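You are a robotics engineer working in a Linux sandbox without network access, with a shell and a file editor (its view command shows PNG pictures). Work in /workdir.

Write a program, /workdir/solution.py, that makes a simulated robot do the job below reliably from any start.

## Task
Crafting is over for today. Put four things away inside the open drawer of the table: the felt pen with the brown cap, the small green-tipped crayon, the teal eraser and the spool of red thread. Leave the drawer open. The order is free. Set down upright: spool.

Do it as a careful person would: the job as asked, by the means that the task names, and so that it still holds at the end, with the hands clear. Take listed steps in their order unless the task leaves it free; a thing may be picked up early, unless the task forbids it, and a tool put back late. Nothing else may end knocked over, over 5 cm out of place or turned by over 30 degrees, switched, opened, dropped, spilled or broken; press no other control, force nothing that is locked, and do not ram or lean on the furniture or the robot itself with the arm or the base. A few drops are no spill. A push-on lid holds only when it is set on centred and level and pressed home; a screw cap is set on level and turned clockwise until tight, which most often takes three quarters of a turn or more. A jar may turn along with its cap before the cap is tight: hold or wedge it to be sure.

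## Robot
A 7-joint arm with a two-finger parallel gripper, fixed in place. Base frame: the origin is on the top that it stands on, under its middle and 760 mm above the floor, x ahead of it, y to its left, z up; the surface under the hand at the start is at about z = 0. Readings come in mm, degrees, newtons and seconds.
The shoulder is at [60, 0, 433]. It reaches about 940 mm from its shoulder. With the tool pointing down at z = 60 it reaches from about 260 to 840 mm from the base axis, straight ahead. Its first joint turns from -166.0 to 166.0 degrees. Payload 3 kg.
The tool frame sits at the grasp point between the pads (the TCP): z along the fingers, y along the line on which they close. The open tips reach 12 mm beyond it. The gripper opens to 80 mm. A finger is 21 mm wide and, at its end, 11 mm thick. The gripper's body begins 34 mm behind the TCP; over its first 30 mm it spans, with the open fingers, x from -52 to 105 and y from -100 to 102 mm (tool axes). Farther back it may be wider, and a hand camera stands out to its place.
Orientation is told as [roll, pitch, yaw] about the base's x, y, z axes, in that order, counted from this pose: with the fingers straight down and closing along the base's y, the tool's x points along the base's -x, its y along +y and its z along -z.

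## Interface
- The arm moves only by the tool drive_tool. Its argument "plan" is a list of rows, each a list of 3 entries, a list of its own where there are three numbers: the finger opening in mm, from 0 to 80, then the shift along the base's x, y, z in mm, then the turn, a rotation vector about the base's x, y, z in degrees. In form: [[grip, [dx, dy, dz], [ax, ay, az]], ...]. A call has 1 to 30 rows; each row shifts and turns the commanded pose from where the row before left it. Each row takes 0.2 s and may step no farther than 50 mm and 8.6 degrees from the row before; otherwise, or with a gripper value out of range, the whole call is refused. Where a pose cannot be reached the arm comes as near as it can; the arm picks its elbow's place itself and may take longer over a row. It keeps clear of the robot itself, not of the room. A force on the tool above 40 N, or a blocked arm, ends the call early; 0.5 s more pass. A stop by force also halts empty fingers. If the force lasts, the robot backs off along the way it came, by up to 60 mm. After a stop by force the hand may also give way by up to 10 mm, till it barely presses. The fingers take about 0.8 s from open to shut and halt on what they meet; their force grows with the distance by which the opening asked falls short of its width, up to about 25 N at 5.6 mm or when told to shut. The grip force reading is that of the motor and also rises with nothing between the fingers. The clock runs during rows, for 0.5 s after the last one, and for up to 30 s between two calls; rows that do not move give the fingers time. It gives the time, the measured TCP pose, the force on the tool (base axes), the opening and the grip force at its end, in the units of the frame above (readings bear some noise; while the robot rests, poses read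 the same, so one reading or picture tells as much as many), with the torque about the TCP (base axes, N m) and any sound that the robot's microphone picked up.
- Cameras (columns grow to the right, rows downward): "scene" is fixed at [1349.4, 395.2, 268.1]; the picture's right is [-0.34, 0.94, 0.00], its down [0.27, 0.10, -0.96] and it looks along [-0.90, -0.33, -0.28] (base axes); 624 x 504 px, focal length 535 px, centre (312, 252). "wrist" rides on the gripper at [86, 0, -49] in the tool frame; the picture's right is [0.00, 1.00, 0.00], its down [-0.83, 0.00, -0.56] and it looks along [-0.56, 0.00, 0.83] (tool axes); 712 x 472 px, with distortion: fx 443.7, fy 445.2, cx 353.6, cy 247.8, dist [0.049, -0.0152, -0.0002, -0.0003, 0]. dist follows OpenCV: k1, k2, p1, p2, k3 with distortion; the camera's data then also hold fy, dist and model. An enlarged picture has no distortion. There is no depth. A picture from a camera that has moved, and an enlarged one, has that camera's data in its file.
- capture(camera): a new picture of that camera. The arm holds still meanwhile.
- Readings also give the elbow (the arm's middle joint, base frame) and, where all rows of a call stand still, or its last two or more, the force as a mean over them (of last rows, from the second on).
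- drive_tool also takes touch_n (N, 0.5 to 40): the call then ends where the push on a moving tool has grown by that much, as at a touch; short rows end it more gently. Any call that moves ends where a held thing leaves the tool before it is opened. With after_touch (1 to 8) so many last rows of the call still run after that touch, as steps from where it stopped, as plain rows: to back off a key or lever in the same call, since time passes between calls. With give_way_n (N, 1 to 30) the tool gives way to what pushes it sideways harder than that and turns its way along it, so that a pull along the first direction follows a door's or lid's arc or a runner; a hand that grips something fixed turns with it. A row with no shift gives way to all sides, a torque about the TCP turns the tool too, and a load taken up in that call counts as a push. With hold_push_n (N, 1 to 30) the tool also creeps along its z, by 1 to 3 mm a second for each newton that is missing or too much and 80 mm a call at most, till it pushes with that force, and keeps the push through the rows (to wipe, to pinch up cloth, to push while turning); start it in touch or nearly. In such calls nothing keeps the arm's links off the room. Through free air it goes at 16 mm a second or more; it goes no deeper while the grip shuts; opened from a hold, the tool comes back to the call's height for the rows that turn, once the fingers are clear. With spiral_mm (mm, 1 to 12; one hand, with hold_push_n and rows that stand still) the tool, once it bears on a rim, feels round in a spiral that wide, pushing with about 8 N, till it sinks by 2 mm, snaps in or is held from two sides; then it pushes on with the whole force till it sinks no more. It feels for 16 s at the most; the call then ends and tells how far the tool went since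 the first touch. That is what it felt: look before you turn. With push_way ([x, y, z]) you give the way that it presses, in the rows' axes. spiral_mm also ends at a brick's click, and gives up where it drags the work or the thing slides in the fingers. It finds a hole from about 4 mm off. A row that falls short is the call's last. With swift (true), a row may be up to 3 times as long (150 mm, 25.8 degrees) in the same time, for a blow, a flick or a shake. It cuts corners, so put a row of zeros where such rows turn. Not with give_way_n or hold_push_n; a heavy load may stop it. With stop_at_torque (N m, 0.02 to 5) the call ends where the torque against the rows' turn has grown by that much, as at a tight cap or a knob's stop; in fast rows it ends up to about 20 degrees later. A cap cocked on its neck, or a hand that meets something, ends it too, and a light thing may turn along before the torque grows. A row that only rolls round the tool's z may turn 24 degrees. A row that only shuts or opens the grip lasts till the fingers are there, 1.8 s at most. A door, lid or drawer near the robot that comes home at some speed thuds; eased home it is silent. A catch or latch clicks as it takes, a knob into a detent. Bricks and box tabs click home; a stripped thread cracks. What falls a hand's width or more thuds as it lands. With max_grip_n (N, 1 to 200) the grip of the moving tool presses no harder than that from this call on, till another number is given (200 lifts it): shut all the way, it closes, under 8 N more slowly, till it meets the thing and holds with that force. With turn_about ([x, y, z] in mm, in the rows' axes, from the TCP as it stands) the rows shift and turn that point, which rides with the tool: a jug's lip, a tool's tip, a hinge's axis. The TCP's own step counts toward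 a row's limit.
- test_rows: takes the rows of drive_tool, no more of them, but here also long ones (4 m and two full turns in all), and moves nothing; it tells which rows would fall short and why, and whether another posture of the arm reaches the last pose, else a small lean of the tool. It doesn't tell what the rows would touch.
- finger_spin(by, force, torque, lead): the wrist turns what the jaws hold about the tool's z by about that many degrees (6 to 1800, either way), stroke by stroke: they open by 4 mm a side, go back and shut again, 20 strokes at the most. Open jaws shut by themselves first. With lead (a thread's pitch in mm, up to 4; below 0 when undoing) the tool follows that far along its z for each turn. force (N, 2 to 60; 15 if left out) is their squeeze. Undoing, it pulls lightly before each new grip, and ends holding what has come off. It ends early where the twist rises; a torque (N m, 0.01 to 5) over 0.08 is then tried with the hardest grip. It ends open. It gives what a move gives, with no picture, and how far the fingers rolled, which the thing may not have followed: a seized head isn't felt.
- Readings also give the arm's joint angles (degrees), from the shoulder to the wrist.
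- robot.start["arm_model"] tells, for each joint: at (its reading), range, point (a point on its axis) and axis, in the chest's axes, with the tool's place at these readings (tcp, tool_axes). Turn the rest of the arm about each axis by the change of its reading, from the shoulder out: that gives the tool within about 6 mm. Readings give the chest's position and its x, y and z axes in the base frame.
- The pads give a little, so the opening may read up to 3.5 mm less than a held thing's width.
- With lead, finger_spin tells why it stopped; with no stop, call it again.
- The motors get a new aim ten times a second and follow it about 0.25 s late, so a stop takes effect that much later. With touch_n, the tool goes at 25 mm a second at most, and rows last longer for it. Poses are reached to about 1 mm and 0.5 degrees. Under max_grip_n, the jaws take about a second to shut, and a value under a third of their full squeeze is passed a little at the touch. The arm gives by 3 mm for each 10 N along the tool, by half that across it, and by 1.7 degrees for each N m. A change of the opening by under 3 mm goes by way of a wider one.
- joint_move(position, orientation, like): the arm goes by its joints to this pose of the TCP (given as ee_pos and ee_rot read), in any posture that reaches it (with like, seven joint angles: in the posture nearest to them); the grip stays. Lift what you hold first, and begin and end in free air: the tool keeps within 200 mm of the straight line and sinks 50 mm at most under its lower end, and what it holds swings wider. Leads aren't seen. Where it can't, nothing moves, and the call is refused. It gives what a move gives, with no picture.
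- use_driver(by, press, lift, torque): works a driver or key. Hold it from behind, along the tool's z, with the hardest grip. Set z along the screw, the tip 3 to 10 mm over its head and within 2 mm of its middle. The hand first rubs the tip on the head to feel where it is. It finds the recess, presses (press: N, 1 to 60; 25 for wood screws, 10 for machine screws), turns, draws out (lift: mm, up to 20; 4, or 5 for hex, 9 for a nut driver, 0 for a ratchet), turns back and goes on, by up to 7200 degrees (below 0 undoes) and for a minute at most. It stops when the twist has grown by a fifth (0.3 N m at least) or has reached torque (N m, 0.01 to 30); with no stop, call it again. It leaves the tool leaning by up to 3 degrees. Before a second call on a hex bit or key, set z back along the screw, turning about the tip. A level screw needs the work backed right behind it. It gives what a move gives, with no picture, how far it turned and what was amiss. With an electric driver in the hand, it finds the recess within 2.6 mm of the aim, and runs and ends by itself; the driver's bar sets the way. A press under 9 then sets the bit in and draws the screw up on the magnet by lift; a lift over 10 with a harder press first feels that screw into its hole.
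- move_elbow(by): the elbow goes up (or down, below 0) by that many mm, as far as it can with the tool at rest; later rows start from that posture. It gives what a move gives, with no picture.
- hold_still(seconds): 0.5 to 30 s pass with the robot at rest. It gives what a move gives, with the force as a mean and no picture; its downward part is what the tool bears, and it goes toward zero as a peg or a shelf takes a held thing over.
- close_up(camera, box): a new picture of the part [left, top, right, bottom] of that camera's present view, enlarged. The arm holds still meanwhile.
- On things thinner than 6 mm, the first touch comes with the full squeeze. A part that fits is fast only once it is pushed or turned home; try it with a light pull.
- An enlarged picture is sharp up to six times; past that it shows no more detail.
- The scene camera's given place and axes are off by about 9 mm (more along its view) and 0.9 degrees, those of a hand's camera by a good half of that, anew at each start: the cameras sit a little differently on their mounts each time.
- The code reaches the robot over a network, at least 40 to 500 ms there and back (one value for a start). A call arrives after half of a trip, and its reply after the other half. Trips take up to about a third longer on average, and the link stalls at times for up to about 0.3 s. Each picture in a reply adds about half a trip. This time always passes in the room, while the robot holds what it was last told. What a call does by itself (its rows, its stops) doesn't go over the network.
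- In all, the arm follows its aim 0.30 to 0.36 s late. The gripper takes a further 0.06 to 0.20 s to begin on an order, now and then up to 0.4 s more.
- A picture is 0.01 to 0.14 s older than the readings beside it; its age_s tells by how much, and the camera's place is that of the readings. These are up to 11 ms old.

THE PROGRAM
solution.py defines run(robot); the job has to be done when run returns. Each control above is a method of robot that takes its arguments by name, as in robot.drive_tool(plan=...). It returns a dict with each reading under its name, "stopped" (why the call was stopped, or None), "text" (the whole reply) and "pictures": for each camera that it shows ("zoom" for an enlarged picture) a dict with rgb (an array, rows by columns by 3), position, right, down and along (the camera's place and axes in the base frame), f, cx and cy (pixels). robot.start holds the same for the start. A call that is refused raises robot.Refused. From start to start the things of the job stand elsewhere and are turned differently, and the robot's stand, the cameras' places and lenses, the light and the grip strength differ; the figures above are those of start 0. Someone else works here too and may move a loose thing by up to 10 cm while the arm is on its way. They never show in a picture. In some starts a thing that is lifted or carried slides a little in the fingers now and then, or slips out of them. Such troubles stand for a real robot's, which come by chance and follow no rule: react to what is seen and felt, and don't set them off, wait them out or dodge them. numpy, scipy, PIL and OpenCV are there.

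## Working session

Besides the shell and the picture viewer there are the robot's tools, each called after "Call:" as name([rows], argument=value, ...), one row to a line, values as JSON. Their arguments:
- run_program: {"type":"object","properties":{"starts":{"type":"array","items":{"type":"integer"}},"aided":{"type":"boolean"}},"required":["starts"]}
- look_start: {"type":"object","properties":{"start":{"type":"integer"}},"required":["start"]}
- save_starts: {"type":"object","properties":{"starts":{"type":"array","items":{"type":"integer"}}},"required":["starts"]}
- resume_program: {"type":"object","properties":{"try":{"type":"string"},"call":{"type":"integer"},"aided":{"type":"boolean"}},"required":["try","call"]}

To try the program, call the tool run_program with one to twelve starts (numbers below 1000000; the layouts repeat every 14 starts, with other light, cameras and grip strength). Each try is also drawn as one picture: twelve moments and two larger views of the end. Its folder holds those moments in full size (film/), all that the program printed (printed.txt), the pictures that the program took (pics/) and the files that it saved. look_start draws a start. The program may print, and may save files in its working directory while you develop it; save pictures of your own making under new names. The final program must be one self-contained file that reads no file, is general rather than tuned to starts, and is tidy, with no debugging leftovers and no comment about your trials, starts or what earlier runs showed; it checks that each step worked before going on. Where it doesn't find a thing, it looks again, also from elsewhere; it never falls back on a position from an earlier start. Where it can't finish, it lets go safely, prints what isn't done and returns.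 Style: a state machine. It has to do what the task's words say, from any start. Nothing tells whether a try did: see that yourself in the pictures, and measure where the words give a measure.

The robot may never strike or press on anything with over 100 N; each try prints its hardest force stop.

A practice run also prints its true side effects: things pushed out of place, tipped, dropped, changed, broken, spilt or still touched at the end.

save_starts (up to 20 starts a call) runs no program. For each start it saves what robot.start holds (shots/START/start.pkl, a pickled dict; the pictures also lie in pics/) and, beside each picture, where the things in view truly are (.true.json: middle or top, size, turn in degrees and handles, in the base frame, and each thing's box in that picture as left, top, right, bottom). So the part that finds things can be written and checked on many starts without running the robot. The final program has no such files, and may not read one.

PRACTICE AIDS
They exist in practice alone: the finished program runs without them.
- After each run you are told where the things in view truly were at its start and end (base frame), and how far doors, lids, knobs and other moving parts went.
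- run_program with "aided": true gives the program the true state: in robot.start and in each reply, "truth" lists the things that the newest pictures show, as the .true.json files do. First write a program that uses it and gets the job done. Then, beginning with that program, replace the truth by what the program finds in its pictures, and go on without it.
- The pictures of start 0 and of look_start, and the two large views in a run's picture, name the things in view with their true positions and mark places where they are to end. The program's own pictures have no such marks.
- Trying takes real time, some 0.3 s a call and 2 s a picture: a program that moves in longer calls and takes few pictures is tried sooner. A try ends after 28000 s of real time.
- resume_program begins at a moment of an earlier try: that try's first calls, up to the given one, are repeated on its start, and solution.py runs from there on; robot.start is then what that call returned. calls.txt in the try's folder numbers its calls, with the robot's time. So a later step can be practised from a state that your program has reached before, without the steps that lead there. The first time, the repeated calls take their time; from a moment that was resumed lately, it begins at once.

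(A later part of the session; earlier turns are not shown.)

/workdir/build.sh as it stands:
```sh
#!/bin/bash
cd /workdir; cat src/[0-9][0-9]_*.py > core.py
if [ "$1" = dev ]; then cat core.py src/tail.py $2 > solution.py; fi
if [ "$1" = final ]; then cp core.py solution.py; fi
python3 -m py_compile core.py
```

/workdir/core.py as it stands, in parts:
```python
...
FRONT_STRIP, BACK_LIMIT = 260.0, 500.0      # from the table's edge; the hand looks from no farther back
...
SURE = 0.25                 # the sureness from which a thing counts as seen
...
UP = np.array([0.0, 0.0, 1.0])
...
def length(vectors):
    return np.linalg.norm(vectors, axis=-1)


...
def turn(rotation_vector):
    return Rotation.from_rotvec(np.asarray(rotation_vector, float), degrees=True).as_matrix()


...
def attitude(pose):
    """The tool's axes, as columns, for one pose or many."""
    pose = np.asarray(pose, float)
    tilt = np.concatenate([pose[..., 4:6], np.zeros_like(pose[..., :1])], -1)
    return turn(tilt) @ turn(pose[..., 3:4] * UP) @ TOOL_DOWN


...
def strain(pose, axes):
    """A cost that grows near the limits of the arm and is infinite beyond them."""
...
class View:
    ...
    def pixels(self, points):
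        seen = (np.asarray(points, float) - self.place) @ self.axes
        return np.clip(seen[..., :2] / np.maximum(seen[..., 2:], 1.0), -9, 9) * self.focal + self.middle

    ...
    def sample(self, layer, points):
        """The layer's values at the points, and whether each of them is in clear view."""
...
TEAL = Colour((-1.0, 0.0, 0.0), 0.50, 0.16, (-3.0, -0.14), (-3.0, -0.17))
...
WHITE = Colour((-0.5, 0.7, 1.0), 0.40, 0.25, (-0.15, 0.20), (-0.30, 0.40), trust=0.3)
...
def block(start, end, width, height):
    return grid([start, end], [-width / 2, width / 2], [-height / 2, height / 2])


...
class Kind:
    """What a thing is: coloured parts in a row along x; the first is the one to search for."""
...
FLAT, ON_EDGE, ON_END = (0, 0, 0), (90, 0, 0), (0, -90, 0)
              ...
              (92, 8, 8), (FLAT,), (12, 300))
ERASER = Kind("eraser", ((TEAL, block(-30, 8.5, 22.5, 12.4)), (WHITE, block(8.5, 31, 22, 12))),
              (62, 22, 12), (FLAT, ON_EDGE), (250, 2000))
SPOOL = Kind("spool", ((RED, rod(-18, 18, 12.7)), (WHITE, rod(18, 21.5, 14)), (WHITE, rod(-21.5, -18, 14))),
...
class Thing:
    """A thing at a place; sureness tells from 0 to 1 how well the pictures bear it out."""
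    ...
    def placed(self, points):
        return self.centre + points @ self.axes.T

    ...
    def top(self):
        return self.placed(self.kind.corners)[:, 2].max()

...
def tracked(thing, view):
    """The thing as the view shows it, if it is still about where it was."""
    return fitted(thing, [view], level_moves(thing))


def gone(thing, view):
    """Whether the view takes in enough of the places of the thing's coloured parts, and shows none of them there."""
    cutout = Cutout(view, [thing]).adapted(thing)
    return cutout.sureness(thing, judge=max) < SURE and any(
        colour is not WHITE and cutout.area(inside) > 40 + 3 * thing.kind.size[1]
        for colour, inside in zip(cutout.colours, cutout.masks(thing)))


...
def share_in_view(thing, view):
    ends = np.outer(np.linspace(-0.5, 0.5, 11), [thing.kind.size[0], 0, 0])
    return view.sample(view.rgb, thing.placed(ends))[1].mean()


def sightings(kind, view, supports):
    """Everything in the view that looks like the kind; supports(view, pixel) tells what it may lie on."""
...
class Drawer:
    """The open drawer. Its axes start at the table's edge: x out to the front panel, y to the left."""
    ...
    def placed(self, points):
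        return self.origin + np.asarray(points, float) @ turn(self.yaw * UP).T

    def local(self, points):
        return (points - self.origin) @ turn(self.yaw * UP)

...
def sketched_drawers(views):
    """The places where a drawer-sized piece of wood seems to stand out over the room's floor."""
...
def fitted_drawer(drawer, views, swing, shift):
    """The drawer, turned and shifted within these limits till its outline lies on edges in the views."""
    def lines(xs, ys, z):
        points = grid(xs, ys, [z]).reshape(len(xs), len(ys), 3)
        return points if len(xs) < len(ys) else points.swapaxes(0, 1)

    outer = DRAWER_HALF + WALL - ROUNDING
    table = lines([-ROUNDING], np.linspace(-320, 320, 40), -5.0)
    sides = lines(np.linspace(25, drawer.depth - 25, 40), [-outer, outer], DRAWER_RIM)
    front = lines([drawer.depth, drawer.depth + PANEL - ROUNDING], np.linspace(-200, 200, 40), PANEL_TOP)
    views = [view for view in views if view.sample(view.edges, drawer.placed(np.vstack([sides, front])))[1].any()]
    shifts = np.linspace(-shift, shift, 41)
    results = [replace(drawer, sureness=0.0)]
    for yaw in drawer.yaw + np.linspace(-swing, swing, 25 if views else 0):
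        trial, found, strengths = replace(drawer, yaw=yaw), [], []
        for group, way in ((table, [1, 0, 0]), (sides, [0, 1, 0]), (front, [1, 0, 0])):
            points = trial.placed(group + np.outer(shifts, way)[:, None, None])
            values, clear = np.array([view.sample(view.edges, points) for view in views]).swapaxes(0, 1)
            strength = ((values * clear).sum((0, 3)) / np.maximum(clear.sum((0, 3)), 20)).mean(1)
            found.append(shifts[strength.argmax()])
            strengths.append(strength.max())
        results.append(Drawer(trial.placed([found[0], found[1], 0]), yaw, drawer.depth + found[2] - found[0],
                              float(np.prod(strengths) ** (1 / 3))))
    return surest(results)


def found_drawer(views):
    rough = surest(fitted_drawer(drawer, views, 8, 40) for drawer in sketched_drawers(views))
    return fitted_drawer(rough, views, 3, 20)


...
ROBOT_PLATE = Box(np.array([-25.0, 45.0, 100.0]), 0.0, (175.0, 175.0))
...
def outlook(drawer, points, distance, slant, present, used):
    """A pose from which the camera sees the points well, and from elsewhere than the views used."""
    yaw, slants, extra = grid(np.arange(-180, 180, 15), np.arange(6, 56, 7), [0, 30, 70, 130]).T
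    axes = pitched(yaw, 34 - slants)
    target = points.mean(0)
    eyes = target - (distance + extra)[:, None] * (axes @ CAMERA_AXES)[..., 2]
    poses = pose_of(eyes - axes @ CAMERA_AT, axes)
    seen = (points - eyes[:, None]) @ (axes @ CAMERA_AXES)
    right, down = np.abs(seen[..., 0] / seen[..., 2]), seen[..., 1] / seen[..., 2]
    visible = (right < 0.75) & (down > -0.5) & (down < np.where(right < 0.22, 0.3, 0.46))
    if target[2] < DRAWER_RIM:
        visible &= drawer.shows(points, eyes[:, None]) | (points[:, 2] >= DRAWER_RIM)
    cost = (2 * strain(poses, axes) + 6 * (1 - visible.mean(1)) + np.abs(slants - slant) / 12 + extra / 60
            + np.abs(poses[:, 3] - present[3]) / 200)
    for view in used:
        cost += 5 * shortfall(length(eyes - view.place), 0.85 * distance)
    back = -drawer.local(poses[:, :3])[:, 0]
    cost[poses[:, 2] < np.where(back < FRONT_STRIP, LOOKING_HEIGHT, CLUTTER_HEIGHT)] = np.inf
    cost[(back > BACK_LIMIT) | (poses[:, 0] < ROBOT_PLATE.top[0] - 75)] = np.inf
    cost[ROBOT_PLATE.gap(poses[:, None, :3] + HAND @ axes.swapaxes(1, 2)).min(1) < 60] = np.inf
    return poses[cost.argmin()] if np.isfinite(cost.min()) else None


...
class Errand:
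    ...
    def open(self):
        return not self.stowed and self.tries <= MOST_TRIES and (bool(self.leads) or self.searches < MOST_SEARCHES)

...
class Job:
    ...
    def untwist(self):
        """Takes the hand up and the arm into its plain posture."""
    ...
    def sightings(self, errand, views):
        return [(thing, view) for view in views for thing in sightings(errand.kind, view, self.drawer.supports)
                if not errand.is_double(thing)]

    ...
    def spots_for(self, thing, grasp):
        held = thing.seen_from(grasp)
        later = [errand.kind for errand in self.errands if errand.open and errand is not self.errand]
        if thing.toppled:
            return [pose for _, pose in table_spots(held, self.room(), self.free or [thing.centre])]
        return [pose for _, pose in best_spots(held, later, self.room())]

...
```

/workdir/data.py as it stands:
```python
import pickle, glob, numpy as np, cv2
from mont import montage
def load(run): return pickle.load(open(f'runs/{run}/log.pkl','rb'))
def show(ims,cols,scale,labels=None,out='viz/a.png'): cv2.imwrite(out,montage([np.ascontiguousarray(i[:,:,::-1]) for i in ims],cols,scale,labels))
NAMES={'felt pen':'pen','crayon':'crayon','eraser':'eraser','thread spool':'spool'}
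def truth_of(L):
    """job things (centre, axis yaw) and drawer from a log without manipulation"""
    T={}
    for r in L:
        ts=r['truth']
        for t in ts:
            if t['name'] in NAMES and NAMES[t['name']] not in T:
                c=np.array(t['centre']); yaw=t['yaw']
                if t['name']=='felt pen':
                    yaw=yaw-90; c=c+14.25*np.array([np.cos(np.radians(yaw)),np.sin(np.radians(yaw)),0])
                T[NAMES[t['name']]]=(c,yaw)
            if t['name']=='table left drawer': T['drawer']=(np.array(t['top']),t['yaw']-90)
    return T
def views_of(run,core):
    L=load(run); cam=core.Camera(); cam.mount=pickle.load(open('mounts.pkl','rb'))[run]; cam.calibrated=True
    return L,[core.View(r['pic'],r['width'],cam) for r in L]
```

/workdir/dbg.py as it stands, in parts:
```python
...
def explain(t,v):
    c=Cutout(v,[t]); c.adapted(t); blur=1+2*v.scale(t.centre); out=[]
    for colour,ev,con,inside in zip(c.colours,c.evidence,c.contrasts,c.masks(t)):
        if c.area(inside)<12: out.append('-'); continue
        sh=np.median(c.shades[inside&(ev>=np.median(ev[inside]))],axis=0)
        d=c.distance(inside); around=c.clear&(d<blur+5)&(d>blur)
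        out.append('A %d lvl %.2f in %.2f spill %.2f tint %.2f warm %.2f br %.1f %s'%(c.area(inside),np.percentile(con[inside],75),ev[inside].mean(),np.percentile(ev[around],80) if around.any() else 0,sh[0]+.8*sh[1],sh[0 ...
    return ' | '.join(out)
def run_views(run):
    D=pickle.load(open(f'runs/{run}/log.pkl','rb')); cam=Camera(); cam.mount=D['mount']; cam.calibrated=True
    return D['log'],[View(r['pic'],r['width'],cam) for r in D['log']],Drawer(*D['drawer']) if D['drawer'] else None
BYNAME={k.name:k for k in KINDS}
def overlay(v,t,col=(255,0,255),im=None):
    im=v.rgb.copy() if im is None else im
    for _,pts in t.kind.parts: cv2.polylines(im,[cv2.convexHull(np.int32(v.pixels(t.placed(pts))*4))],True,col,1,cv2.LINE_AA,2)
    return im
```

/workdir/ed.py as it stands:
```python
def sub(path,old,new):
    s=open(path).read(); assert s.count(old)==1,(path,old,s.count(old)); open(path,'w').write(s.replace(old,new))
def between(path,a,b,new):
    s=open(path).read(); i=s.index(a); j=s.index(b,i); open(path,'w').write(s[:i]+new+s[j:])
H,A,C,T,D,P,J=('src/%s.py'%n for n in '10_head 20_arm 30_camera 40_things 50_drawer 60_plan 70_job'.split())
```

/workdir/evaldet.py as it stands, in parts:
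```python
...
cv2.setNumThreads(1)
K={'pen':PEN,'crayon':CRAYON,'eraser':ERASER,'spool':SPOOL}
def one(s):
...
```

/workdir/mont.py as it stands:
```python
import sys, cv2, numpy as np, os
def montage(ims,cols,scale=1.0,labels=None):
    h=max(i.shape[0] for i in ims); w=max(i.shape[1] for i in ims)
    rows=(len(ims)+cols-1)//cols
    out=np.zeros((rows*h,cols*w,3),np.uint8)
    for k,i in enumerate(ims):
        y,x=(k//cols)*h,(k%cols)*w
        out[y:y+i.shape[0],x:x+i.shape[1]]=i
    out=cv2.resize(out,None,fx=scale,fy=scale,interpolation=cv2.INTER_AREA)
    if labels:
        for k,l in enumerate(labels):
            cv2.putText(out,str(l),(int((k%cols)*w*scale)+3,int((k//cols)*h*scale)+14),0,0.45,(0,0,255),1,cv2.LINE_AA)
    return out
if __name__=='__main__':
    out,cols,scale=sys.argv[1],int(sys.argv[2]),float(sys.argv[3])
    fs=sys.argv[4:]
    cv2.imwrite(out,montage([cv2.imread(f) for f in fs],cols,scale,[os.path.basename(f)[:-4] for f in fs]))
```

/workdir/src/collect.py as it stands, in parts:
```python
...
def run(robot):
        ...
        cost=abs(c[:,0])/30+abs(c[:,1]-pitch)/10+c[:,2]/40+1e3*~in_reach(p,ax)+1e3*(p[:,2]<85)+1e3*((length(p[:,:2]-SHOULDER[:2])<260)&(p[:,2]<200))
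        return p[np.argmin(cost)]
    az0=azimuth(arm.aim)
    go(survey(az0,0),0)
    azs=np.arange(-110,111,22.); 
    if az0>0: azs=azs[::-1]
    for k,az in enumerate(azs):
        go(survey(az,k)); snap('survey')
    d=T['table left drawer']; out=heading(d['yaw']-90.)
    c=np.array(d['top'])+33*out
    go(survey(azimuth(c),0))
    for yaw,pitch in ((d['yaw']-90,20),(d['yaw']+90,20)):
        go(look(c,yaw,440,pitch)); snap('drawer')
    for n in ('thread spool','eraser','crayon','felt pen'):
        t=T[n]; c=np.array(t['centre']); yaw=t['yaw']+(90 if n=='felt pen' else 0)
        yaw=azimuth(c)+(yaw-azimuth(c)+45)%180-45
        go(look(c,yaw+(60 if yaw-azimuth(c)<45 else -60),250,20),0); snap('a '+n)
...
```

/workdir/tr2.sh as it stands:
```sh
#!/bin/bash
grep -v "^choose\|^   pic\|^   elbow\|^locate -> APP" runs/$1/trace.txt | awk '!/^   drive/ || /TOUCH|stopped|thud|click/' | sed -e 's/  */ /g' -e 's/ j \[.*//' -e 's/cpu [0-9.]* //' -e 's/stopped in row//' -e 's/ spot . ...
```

```bash
cd /workdir && cat > chk.py <<'E'
import sys; sys.path.insert(0,'/workdir')
from dbg import *
ims=[]
for run in sys.argv[1:]:
    log,views,d=run_views(run)
    for i,(r,v) in enumerate(zip(log,views)):
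        if r['tag'] in('grip','approach') and r['thing'] is not None:
            th=Thing(BYNAME[r['kind']],*r['thing']); now=tracked(th,v)
            off=(now.centre-th.centre)@attitude(r['pose'])
            lee=[20,6,20] if r['tag']=='grip' else [7,7,7]
            ok=now.sureness>SURE/2 and length(off/lee)<1
            if not ok:
                g=gone(th,v); print(run,i,r['tag'],r['kind'],'s %.2f'%now.sureness,off,'gone',g,explain(th,v))
                if g: ims.append(cv2.resize(overlay(v,th),None,fx=0.6,fy=0.6,interpolation=cv2.INTER_AREA))
if ims:
    from mont import montage
    cv2.imwrite('viz/a.png',montage(ims,3)[...,::-1])
E
python3 chk.py 023_start39 023_start3 023_start11 023_start25 023_start13
```

```text
023_start39 19 approach eraser s 0.52 [-11.76  -0.03   4.23] gone False A 928 lvl 0.63 in 0.64 spill 0.10 tint -0.42 warm -0.46 br 4.3 ok | A 209 lvl 0.80 in 0.82 spill 0.63 tint 0.02 warm 0.08 br 4.8 ok
023_start39 20 grip eraser s 0.00 [-0.23  2.13  0.08] gone True A 603 lvl 0.14 in 0.71 spill 0.14 tint -0.01 warm 0.09 br 4.7 HUE | -
023_start39 23 approach eraser s 0.52 [-13.62  -0.28   4.96] gone False A 888 lvl 0.61 in 0.62 spill 0.11 tint -0.39 warm -0.43 br 4.3 ok | A 207 lvl 0.87 in 0.84 spill 0.53 tint 0.02 warm 0.07 br 5.0 ok
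023_start39 24 grip eraser s 0.00 [-0.24  0.62  0.09] gone True A 481 lvl 0.10 in 0.63 spill 0.16 tint 0.01 warm 0.17 br 4.4 HUE | -
023_start3 19 approach spool s 0.00 [-0.66  1.75 -0.37] gone False - | A 809 lvl 2.00 in 0.89 spill 0.74 tint 0.01 warm 0.02 br 5.5 ok | A 12 lvl 1.83 in 0.80 spill 1.00 tint 0.04 warm 0.00 br 5.2 ok
023_start3 20 grip spool s 0.00 [24.25 30.57 13.85] gone True A 254 lvl 0.03 in 0.06 spill 0.11 tint 0.09 warm -0.07 br 4.2 HUE | A 440 lvl 0.03 in 0.10 spill 0.40 tint 0.07 warm -0.09 br 4.2 ok | A 59 lvl 0.06 in 0.15 spill 0.43 tint 0.07 warm -0.08 br 4.3 ok
023_start3 23 approach spool s 0.00 [-0.25 -0.85 -0.15] gone False - | A 804 lvl 1.96 in 0.86 spill 0.73 tint 0.01 warm 0.02 br 5.4 ok | -
023_start3 24 grip spool s 0.00 [25.09 23.02 14.63] gone True A 260 lvl 0.02 in 0.07 spill 0.10 tint 0.08 warm -0.07 br 4.3 HUE | A 453 lvl 0.12 in 0.30 spill 1.00 tint 0.07 warm -0.07 br 4.4 ok | A 57 lvl 0.22 in 0.51 spill 1.00 tint 0.07 warm -0.07 br 4.5 ok
023_start3 27 approach spool s 0.00 [0.57 1.   0.48] gone False - | A 813 lvl 2.01 in 0.88 spill 0.75 tint 0.02 warm 0.01 br 5.4 ok | -
023_start3 28 grip spool s 0.00 [0.77 0.25 0.64] gone False A 104 lvl 0.31 in 0.72 spill 0.13 tint 0.32 warm 0.57 br 4.4 HUE | A 531 lvl 1.46 in 0.79 spill 0.89 tint 0.05 warm 0.02 br 4.6 ok | A 45 lvl 1.20 in 0.81 spill 0.90 tint 0.08 warm 0.12 br 5.0 ok
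023_start11 19 approach eraser s 0.53 [-8.87 -0.5   1.53] gone False A 939 lvl 1.06 in 0.60 spill 0.02 tint -0.91 warm -0.87 br 4.4 ok | A 260 lvl 0.92 in 0.86 spill 0.64 tint -0.04 warm 0.13 br 4.8 ok
023_start11 20 grip eraser s 0.67 [-25.83  -1.46   4.69] gone False A 861 lvl 0.73 in 0.52 spill 0.03 tint -0.61 warm -0.54 br 4.2 ok | -
023_start25 15 approach eraser s 0.00 [-24.58 -34.07  -0.09] gone True A 1051 lvl 0.01 in 0.04 spill 0.11 tint 0.03 warm 0.30 br 5.1 HUE | A 359 lvl 0.08 in 0.24 spill 0.73 tint 0.04 warm 0.27 br 5.2 ok
023_start13 20 approach felt pen s 0.34 [7.8  0.04 4.48] gone False A 41 lvl 0.05 in 0.25 spill 1.00 tint 0.02 warm 0.41 br 4.9 HUE | A 1155 lvl 0.43 in 0.74 spill 0.09 tint -0.07 warm -0.07 br 5.4 ok
```

View /workdir/viz/a.png

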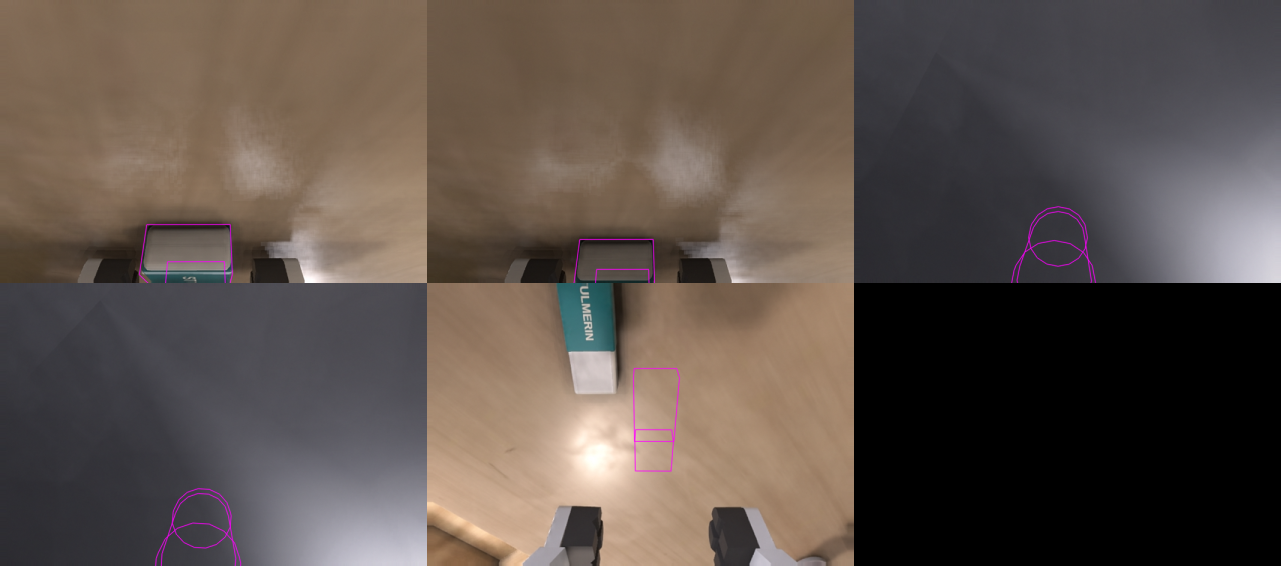

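```bash
cd /workdir && python3 - <<'E'
from ed import *
sub(T,'''ERASER = Kind("eraser", ((TEAL, block(-30, 8.5, 22.5, 12.4)), (WHITE, block(8.5, 31, 22, 12))),
              (62, 22, 12), (FLAT, ON_EDGE), (250, 2000))''','''ERASER = Kind("eraser", ((TEAL, block(-30, 8.5, 22.5, 12.4)), (WHITE, block(-31, -30, 22, 12)),
                         (WHITE, block(8.5, 31, 22, 12))), (62, 22, 12), (FLAT, ON_EDGE), (250, 2000))''')
sub(J,'''        if thing.toppled:
            self.untwist()
        options''','''        if thing.toppled or arm.twisted:
            self.untwist()
        options''')
sub(P,'''    cost = (2 * strain(poses, axes) + 6''','''    effort = strain(poses, axes)
    cost = (2 * effort + 6''')
sub(P,'''    cost[(back > BACK_LIMIT) | (poses[:, 0] < ROBOT_PLATE.top[0] - 75)] = np.inf''','''    cost[(effort > 2) | (back > BACK_LIMIT) | (poses[:, 0] < ROBOT_PLATE.top[0] - 75)] = np.inf''')
E
./build.sh; python3 chk.py 023_start39 023_start11; sed -e "s/K={'pen':PEN,'crayon':CRAYON,'eraser':ERASER,'spool':SPOOL}/K={'eraser':ERASER}/" -e 's/det.pkl/det_e.pkl/' evaldet.py > evaldet_e.py; python3 evaldet_e.py | cut -c1-250; ./tr2.sh 020_start21 1 12; ./tr2.sh 020_start18 8 30 | grep -v "inhand\|^inspect\|^finish\|^let_go\|^set_down"
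```

```text
023_start39 24 grip eraser s 0.00 [-5.88  1.87  2.13] gone False - | A 476 lvl 0.46 in 0.76 spill 1.00 tint 0.02 warm 0.18 br 4.5 ok | -
eraser survey 36 miss [] sure [0.58 0.69 0.75] lat [1.27 2.21 2.45] lowz 0 ang>10 0 edge 14.0 flip 0.0 t 0.54
eraser close 45 miss [(7, 14), (8, 14)] sure [0.53 0.68 0.79] lat [0.96 1.55 1.82] lowz 0 ang>10 1 edge 0.0 flip 0.0 t 0.51
   fp 12 [(13, 6, 0.44, 62), (6, 7, 0.43, 12), (7, 6, 0.43, 6), (1, 10, 0.42, 84), (6, 7, 0.38, 23), (6, 6, 0.26, 31), (11, 2, 0.23, 43), (1, 8, 0.17, 86)]
41.461676359176636
survey -> SURVEY t 65.7 w 0.0
 mount [ 5.2 0.4 -5.8 0.1 0.1 0.4] drawer [410.3 582.2 0. ] 135.0 237.6 0.42
 felt pen [] dbl []
 crayon [] dbl []
 eraser [] dbl []
 spool [] dbl []
survey -> CHOOSE t 137.7 w 0.0
 mount [ 5.1 -0.1 -5.6 0.1 0.1 0.4] drawer [444.9 615.9 0. ] 134.9 237.8 0.62
 felt pen [([436, 95, 20], 0.74)] dbl []
 crayon [([340, 310, 4], 0.68)] dbl []
 eraser [([648, 482, 6], 0.71)] dbl []
 spool [([508, 404, 21], 0.7), ([260, -570, 50], 0.65), ([393, -418, 35], 0.44), ([481, -334, 33], 0.32)] dbl []
 grasp [365.8 22.6 28.5 8. 0. -0. ]
 drive 11 2 [365.8, 22.3, 28.8] w 29.2 F [0.4, 0.4, -0.1]  7: TOUCH 
 shut [366.1, 22.2, 30.6] w 7.9 F [-0.4, 0.0, -0.4]
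grip -> CARRY t 119.4 felt pen [365.8 22.6 20.7] yaw -172 s 0.64 w 7.9
carry -> SET_DOWN t 129.6 felt pen [365.8 22.6 20.7] yaw -172 s 0.64 w 7.9
 drive 21 2 [278.0, 612.9, -98.3] w 7.9 F [0.0, 0.2, 1.1]  15: TOUCH 
approach -> GRIP t 176.6 crayon [340.4 470.7 4.1] yaw -80 s 0.53 w 26.1
 grasp [340.4 470.7 13.2 99.5 0. -0. ]
 drive 10 2 [341.3, 471.4, 11.9] w 26.1 F [-0.4, 0.5, 1.2]  9: TOUCH 
grip -> LOCATE t 185.6 crayon [340.4 470.7 4.1] yaw -80 s 0.53 w 26.1
approach -> GRIP t 204.4 crayon [414.5 455.1 4.1] yaw -82 s 0.55 w 25.9
 grasp [414.5 455.1 13.2 97.7 0. -0. ]
 drive 11 2 [415.0, 454.3, 11.8] w 25.9 F [0.2, 0.3, 1.3]  10: TOUCH 
 shut [414.9, 454.4, 13.1] w 6.7 F [0.5, -0.5, 0.3]
grip -> CARRY t 215.4 crayon [414.5 455.1 4.1] yaw -82 s 0.55 w 6.7
carry -> SET_DOWN t 224.6 crayon [414.5 455.1 4.1] yaw -82 s 0.55 w 6.7
 drive 20 2 [349.6, 635.3, -99.9] w 6.7 F [-0.4, -0.4, -0.5]  16: TOUCH 
locate -> CHOOSE t 274.9 eraser [ 89.8 -243. 6.2] yaw 36 s 0.40 w 0.0
search -> CHOOSE t 316.4 eraser [ 89.8 -243. 6.2] yaw 36 s 0.40 w 0.0
 felt pen [] dbl []
```

```bash
cd /workdir && ./tr2.sh 020_start18 1 6; python3 - <<'E'
import sys; sys.path.insert(0,'/workdir')
from dbg import *
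from mont import montage
log,views,d=run_views('020_start18')
th=Thing(ERASER,np.array([504,579,6.2]),turn(-60*UP))
for i,v in enumerate(views[:13]):
    if share_in_view(th,v)>0.3: print(i,share_in_view(th,v),[(x.centre,round(x.sureness,2)) for x in sightings(ERASER,v,d.supports)],explain(tracked(th,v),v))
log,views,d=run_views('020_start21')
S=sketched_drawers(views[:11])
for s in S:
    f=fitted_drawer(s,views[:11],8,40); print(d.local(s.origin),s.yaw,'->',d.local(f.origin),'%.1f %.1f %.2f'%(f.yaw,f.depth,f.sureness))
r=found_drawer(views[:11]); print(d.local(r.origin),r.sureness)
r2=fitted_drawer(r,views[:13],3,20); print(d.local(r2.origin),r2.sureness)
ims=[]
for i in range(13):
    v=views[i]
    if v.sample(v.edges,d.placed([[100,0,-40]]))[1].any():
        im=v.rgb.copy()
        for dd,col in ((d,(0,255,0)),(r2,(255,0,255))):
            cv2.polylines(im,[np.int32(v.pixels(dd.placed([[0,-203,-40],[237,-203,-40],[237,203,-40],[0,203,-40]])))],True,col,1)
        ims.append(im)
cv2.imwrite('viz/a.png',montage(ims,3,0.6)[...,::-1])
E
```

```text
survey -> CHOOSE t 60.9 w 0.1
 mount [ 2.6 -5.3 1.2 0.4 -0.2 -0.1] drawer [373.6 544.6 0. ] 135.1 235.6 0.67
 felt pen [([365, 22, 21], 0.72)] dbl []
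 crayon [([340, 470, 3], 0.55)] dbl []
 eraser [([89, -243, 6], 0.4)] dbl []
 spool [([340, 245, 23], 0.69), ([329, -496, 20], 0.47), ([406, -401, 31], 0.28)] dbl [[192, -643, 33]]
1 0.8181818181818182 [] A 876 lvl 0.43 in 0.79 spill 0.23 tint -0.31 warm -0.25 br 4.2 ok | - | A 756 lvl 0.82 in 0.66 spill 0.91 tint 0.02 warm 0.06 br 5.5 ok
2 1.0 [] A 982 lvl 0.21 in 0.75 spill 0.28 tint -0.14 warm -0.13 br 5.3 HUE | A 22 lvl 0.51 in 0.40 spill 1.00 tint -0.03 warm 0.08 br 5.0 ok | A 640 lvl 0.13 in 0.34 spill 1.00 tint 0.02 warm 0.07 br 5.5 ok
4 1.0 [] A 1059 lvl 0.23 in 0.70 spill 0.26 tint -0.13 warm -0.13 br 5.3 HUE | A 20 lvl 0.18 in 0.46 spill 1.00 tint -0.02 warm 0.05 br 5.4 ok | A 749 lvl 0.17 in 0.48 spill 1.00 tint 0.04 warm 0.14 br 5.4 ok
12 0.7272727272727273 [] A 1171 lvl 0.81 in 0.78 spill 0.03 tint -0.61 warm -0.62 br 4.9 ok | A 48 lvl 0.61 in 0.77 spill 0.83 tint -0.03 warm 0.01 br 5.4 ok | A 80 lvl 0.62 in 0.45 spill 0.65 tint 0.02 warm 0.08 br 5.5 ok
[26.11 26.02  0.  ] 144.0 -> [ 1.73 45.55  0.  ] 136.0 235.0 0.45
[ 9.11 42.95  0.  ] 132.0 -> [ 4.83 76.92  0.  ] 135.3 233.0 0.49
[48.77 14.76  0.  ] 156.0 -> [62.4  17.94  0.  ] 148.0 183.0 0.32
[-422.54  833.97    0.  ] -144.0 -> [-413.    803.82    0.  ] -136.0 235.0 0.29
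[-388.65  856.68    0.  ] -69.0 -> [-438.38  829.72    0.  ] -61.7 197.0 0.34
[65.75  9.14  0.  ] 168.0 -> [109.61   9.82   0.  ] 160.0 161.0 0.26
[-388.58  822.73    0.  ] -132.0 -> [-398.3   788.66    0.  ] -134.7 249.0 0.32
[-349.06  862.42    0.  ] -48.0 -> [-365.    854.29    0.  ] -44.7 243.0 0.41
[ 3.83 77.92  0.  ] 0.48494189977645874
[ 3.83 76.92  0.  ] 0.4196629226207733
```

View /workdir/viz/a.png

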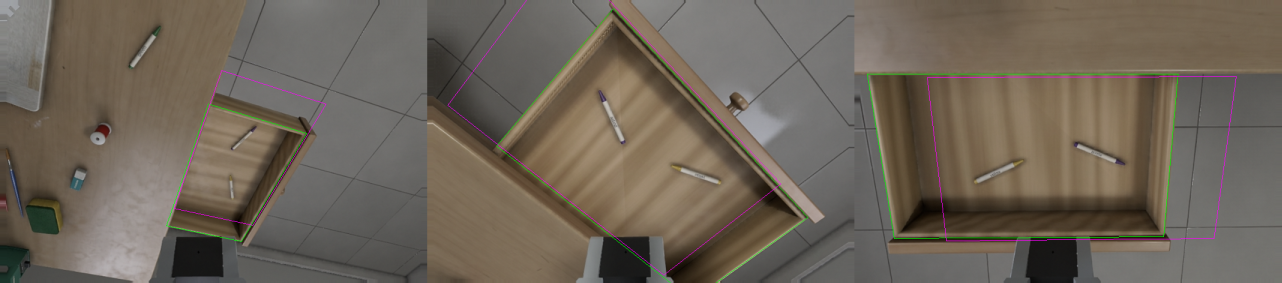

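```bash
cd /workdir && python3 - <<'E'
from ed import *
sub(D,'''    shifts = np.linspace(-shift, shift, 41)
''','''    shifts, sideways = np.linspace(-shift, shift, 41), np.linspace(-4 * shift, 4 * shift, 161)
''')
sub(D,'''        for group, way in ((table, [1, 0, 0]), (sides, [0, 1, 0]), (front, [1, 0, 0])):
            points = trial.placed(group + np.outer(shifts, way)[:, None, None])''','''        for group, way, steps in ((table, [1, 0, 0], shifts), (sides, [0, 1, 0], sideways), (front, [1, 0, 0], shifts)):
            points = trial.placed(group + np.outer(steps, way)[:, None, None])''')
sub(D,'found.append(shifts[strength.argmax()])','found.append(steps[strength.argmax()])')
E
./build.sh; cat > evaldrawer2.py <<'E'
import sys; sys.path.insert(0,'/workdir')
from dbg import *
import glob,time
from multiprocessing import Pool
cv2.setNumThreads(1)
def one(run):
    log,views,d=run_views(run); t=time.time()
    tr=[x for r in log for x in (r['truth'] or []) if x['name']=='table left drawer']
    r=found_drawer(views[:11]); r2=fitted_drawer(fitted_drawer(r,views[:13],3,20),views[11:13],1.5,8)
    return '%s %s %.2f -> %s %.1f %.0f %.2f (was %.2f?) %.0fs'%(run,d.local(r.origin)[:2].round(),r.sureness,d.local(r2.origin)[:2].round(1),r2.yaw-d.yaw,r2.depth,r2.sureness,d.sureness,time.time()-t)
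runs=[p.split('/')[1] for p in sorted(glob.glob('runs/020_*')+glob.glob('runs/015_*')+glob.glob('runs/023_*'))]
with Pool(2) as p:
    for s in p.imap(one,runs): print(s.replace(' (was 0.00?)',''))
E
python3 evaldrawer2.py; python3 - <<'E'
import sys; sys.path.insert(0,'/workdir')
from dbg import *
from mont import montage
log,views,d=run_views('020_start18'); ims=[]
for i,(r,v) in enumerate(zip(log,views)):
    if r['kind']=='eraser' and r['tag']=='locate' and len(ims)<3:
        S=sightings(ERASER,v,d.supports); print(i,[(x.centre,round(x.sureness,2)) for x in S]); im=v.rgb.copy()
        for x in S: overlay(v,x,im=im)
        ims.append(im)
cv2.imwrite('viz/a.png',montage(ims,3,0.6)[...,::-1])
E
```

```text
015_start0 [1. 0.] 0.76 -> [-0.  0.] 0.0 235 0.66 10s
015_start1 [ 1. -1.] 0.80 -> [ 0. -0.] 0.0 235 0.72 9s
015_start10 [-0. -1.] 0.70 -> [0. 0.] 0.0 234 0.57 9s
015_start12 [0. 1.] 0.74 -> [ 0. -0.] 0.0 235 0.65 9s
015_start2 [0. 1.] 0.75 -> [ 0.  -0.1] 0.0 235 0.70 10s
015_start3 [1. 1.] 0.80 -> [-0. -0.] 0.0 236 0.76 10s
015_start4 [2. 0.] 0.60 -> [0. 0.] 0.0 237 0.56 9s
015_start5 [ 2. -0.] 0.75 -> [0. 0.] 0.0 235 0.65 10s
015_start6 [ 2. -1.] 0.72 -> [0. 0.] 0.0 235 0.63 9s
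015_start8 [ 0. -0.] 0.77 -> [0.1 0.2] -0.0 235 0.64 8s
015_start9 [ 0. -1.] 0.65 -> [-0. -0.] 0.0 236 0.57 9s
020_start14 [ 0. -1.] 0.77 -> [0. 0.] 0.0 235 0.70 10s
020_start15 [ 2. -0.] 0.68 -> [0. 0.] 0.0 236 0.64 9s
020_start16 [ 3. -0.] 0.77 -> [0. 0.] 0.0 236 0.72 11s
020_start17 [0. 0.] 0.77 -> [0. 0.] 0.0 235 0.72 11s
020_start18 [0. 0.] 0.76 -> [-0.2 -0.3] 0.0 236 0.67 9s
020_start19 [ 1. -0.] 0.79 -> [-0. -0.] 0.0 235 0.73 8s
020_start21 [ 4. -1.] 0.53 -> [0.3 0.7] 0.1 238 0.63 8s
020_start23 [ 2. -0.] 0.78 -> [0.1 0.4] -0.0 235 0.65 9s
020_start24 [1. 0.] 0.66 -> [0. 0.] 0.0 236 0.62 10s
020_start25 [4. 2.] 0.63 -> [0. 0.] 0.0 240 0.58 9s
020_start26 [-0. -2.] 0.67 -> [-0. -0.] 0.0 236 0.69 7s
020_start27 [ 2. -1.] 0.73 -> [ 0.2 -0.1] 0.0 235 0.67 8s
023_start11 [2. 2.] 0.66 -> [0. 0.] 0.0 239 0.61 9s
023_start13 [ 1. -0.] 0.72 -> [0.1 0.1] 0.0 235 0.67 9s
023_start25 [2. 2.] 0.62 -> [0. 0.] 0.0 238 0.58 10s
023_start3 [ 3. -3.] 0.77 -> [0.2 0. ] 0.0 237 0.72 11s
023_start39 [1. 2.] 0.63 -> [0. 0.] 0.0 238 0.60 10s
33 []
34 []
35 []
```

View /workdir/viz/a.png

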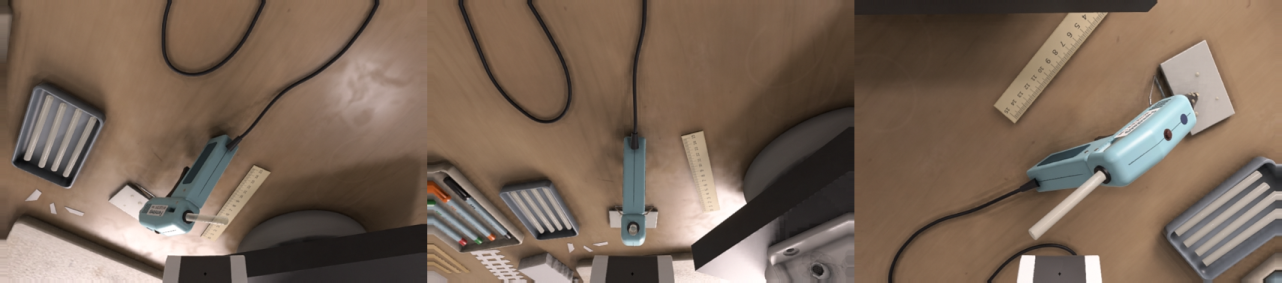

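```bash
cd /workdir && python3 - <<'E'
import sys; sys.path.insert(0,'/workdir')
from dbg import *
import glob
seen={}
for p in sorted(glob.glob('runs/020_*')):
    D=pickle.load(open(p+'/log.pkl','rb')); d=Drawer(*D['drawer'])
    for r in D['log'][:13]:
        for t in r['truth'] or []:
            if 'foot_top_z' in t and t['foot_top_z'][1]>45 and 'centre' in t:
                l=d.local(np.array(t['centre'])); seen.setdefault(t['name'],set()).add((int(l[0]),int(t['foot_top_z'][1]),int(length(np.array(t['centre'][:2])))))
for n,s in seen.items(): print(n,'top',max(x[1] for x in s),'nearest edge',max(x[0] for x in s),'nearest robot',min(x[2] for x in s))
E
./build.sh dev
```

```text
glue gun top 107 nearest edge -368 nearest robot 252
hot glue stick top 130 nearest edge -360 nearest robot 245
glue gun plug top 66 nearest edge -624 nearest robot 553
desk lamp top 456 nearest edge -752 nearest robot 635
tumbler top 92 nearest edge -642 nearest robot 525
paint jar lid top 50 nearest edge -632 nearest robot 535
water bowl top 51 nearest edge -502 nearest robot 409
paint jar top 46 nearest edge -632 nearest robot 535
foam egg top 56 nearest edge -619 nearest robot 603
```

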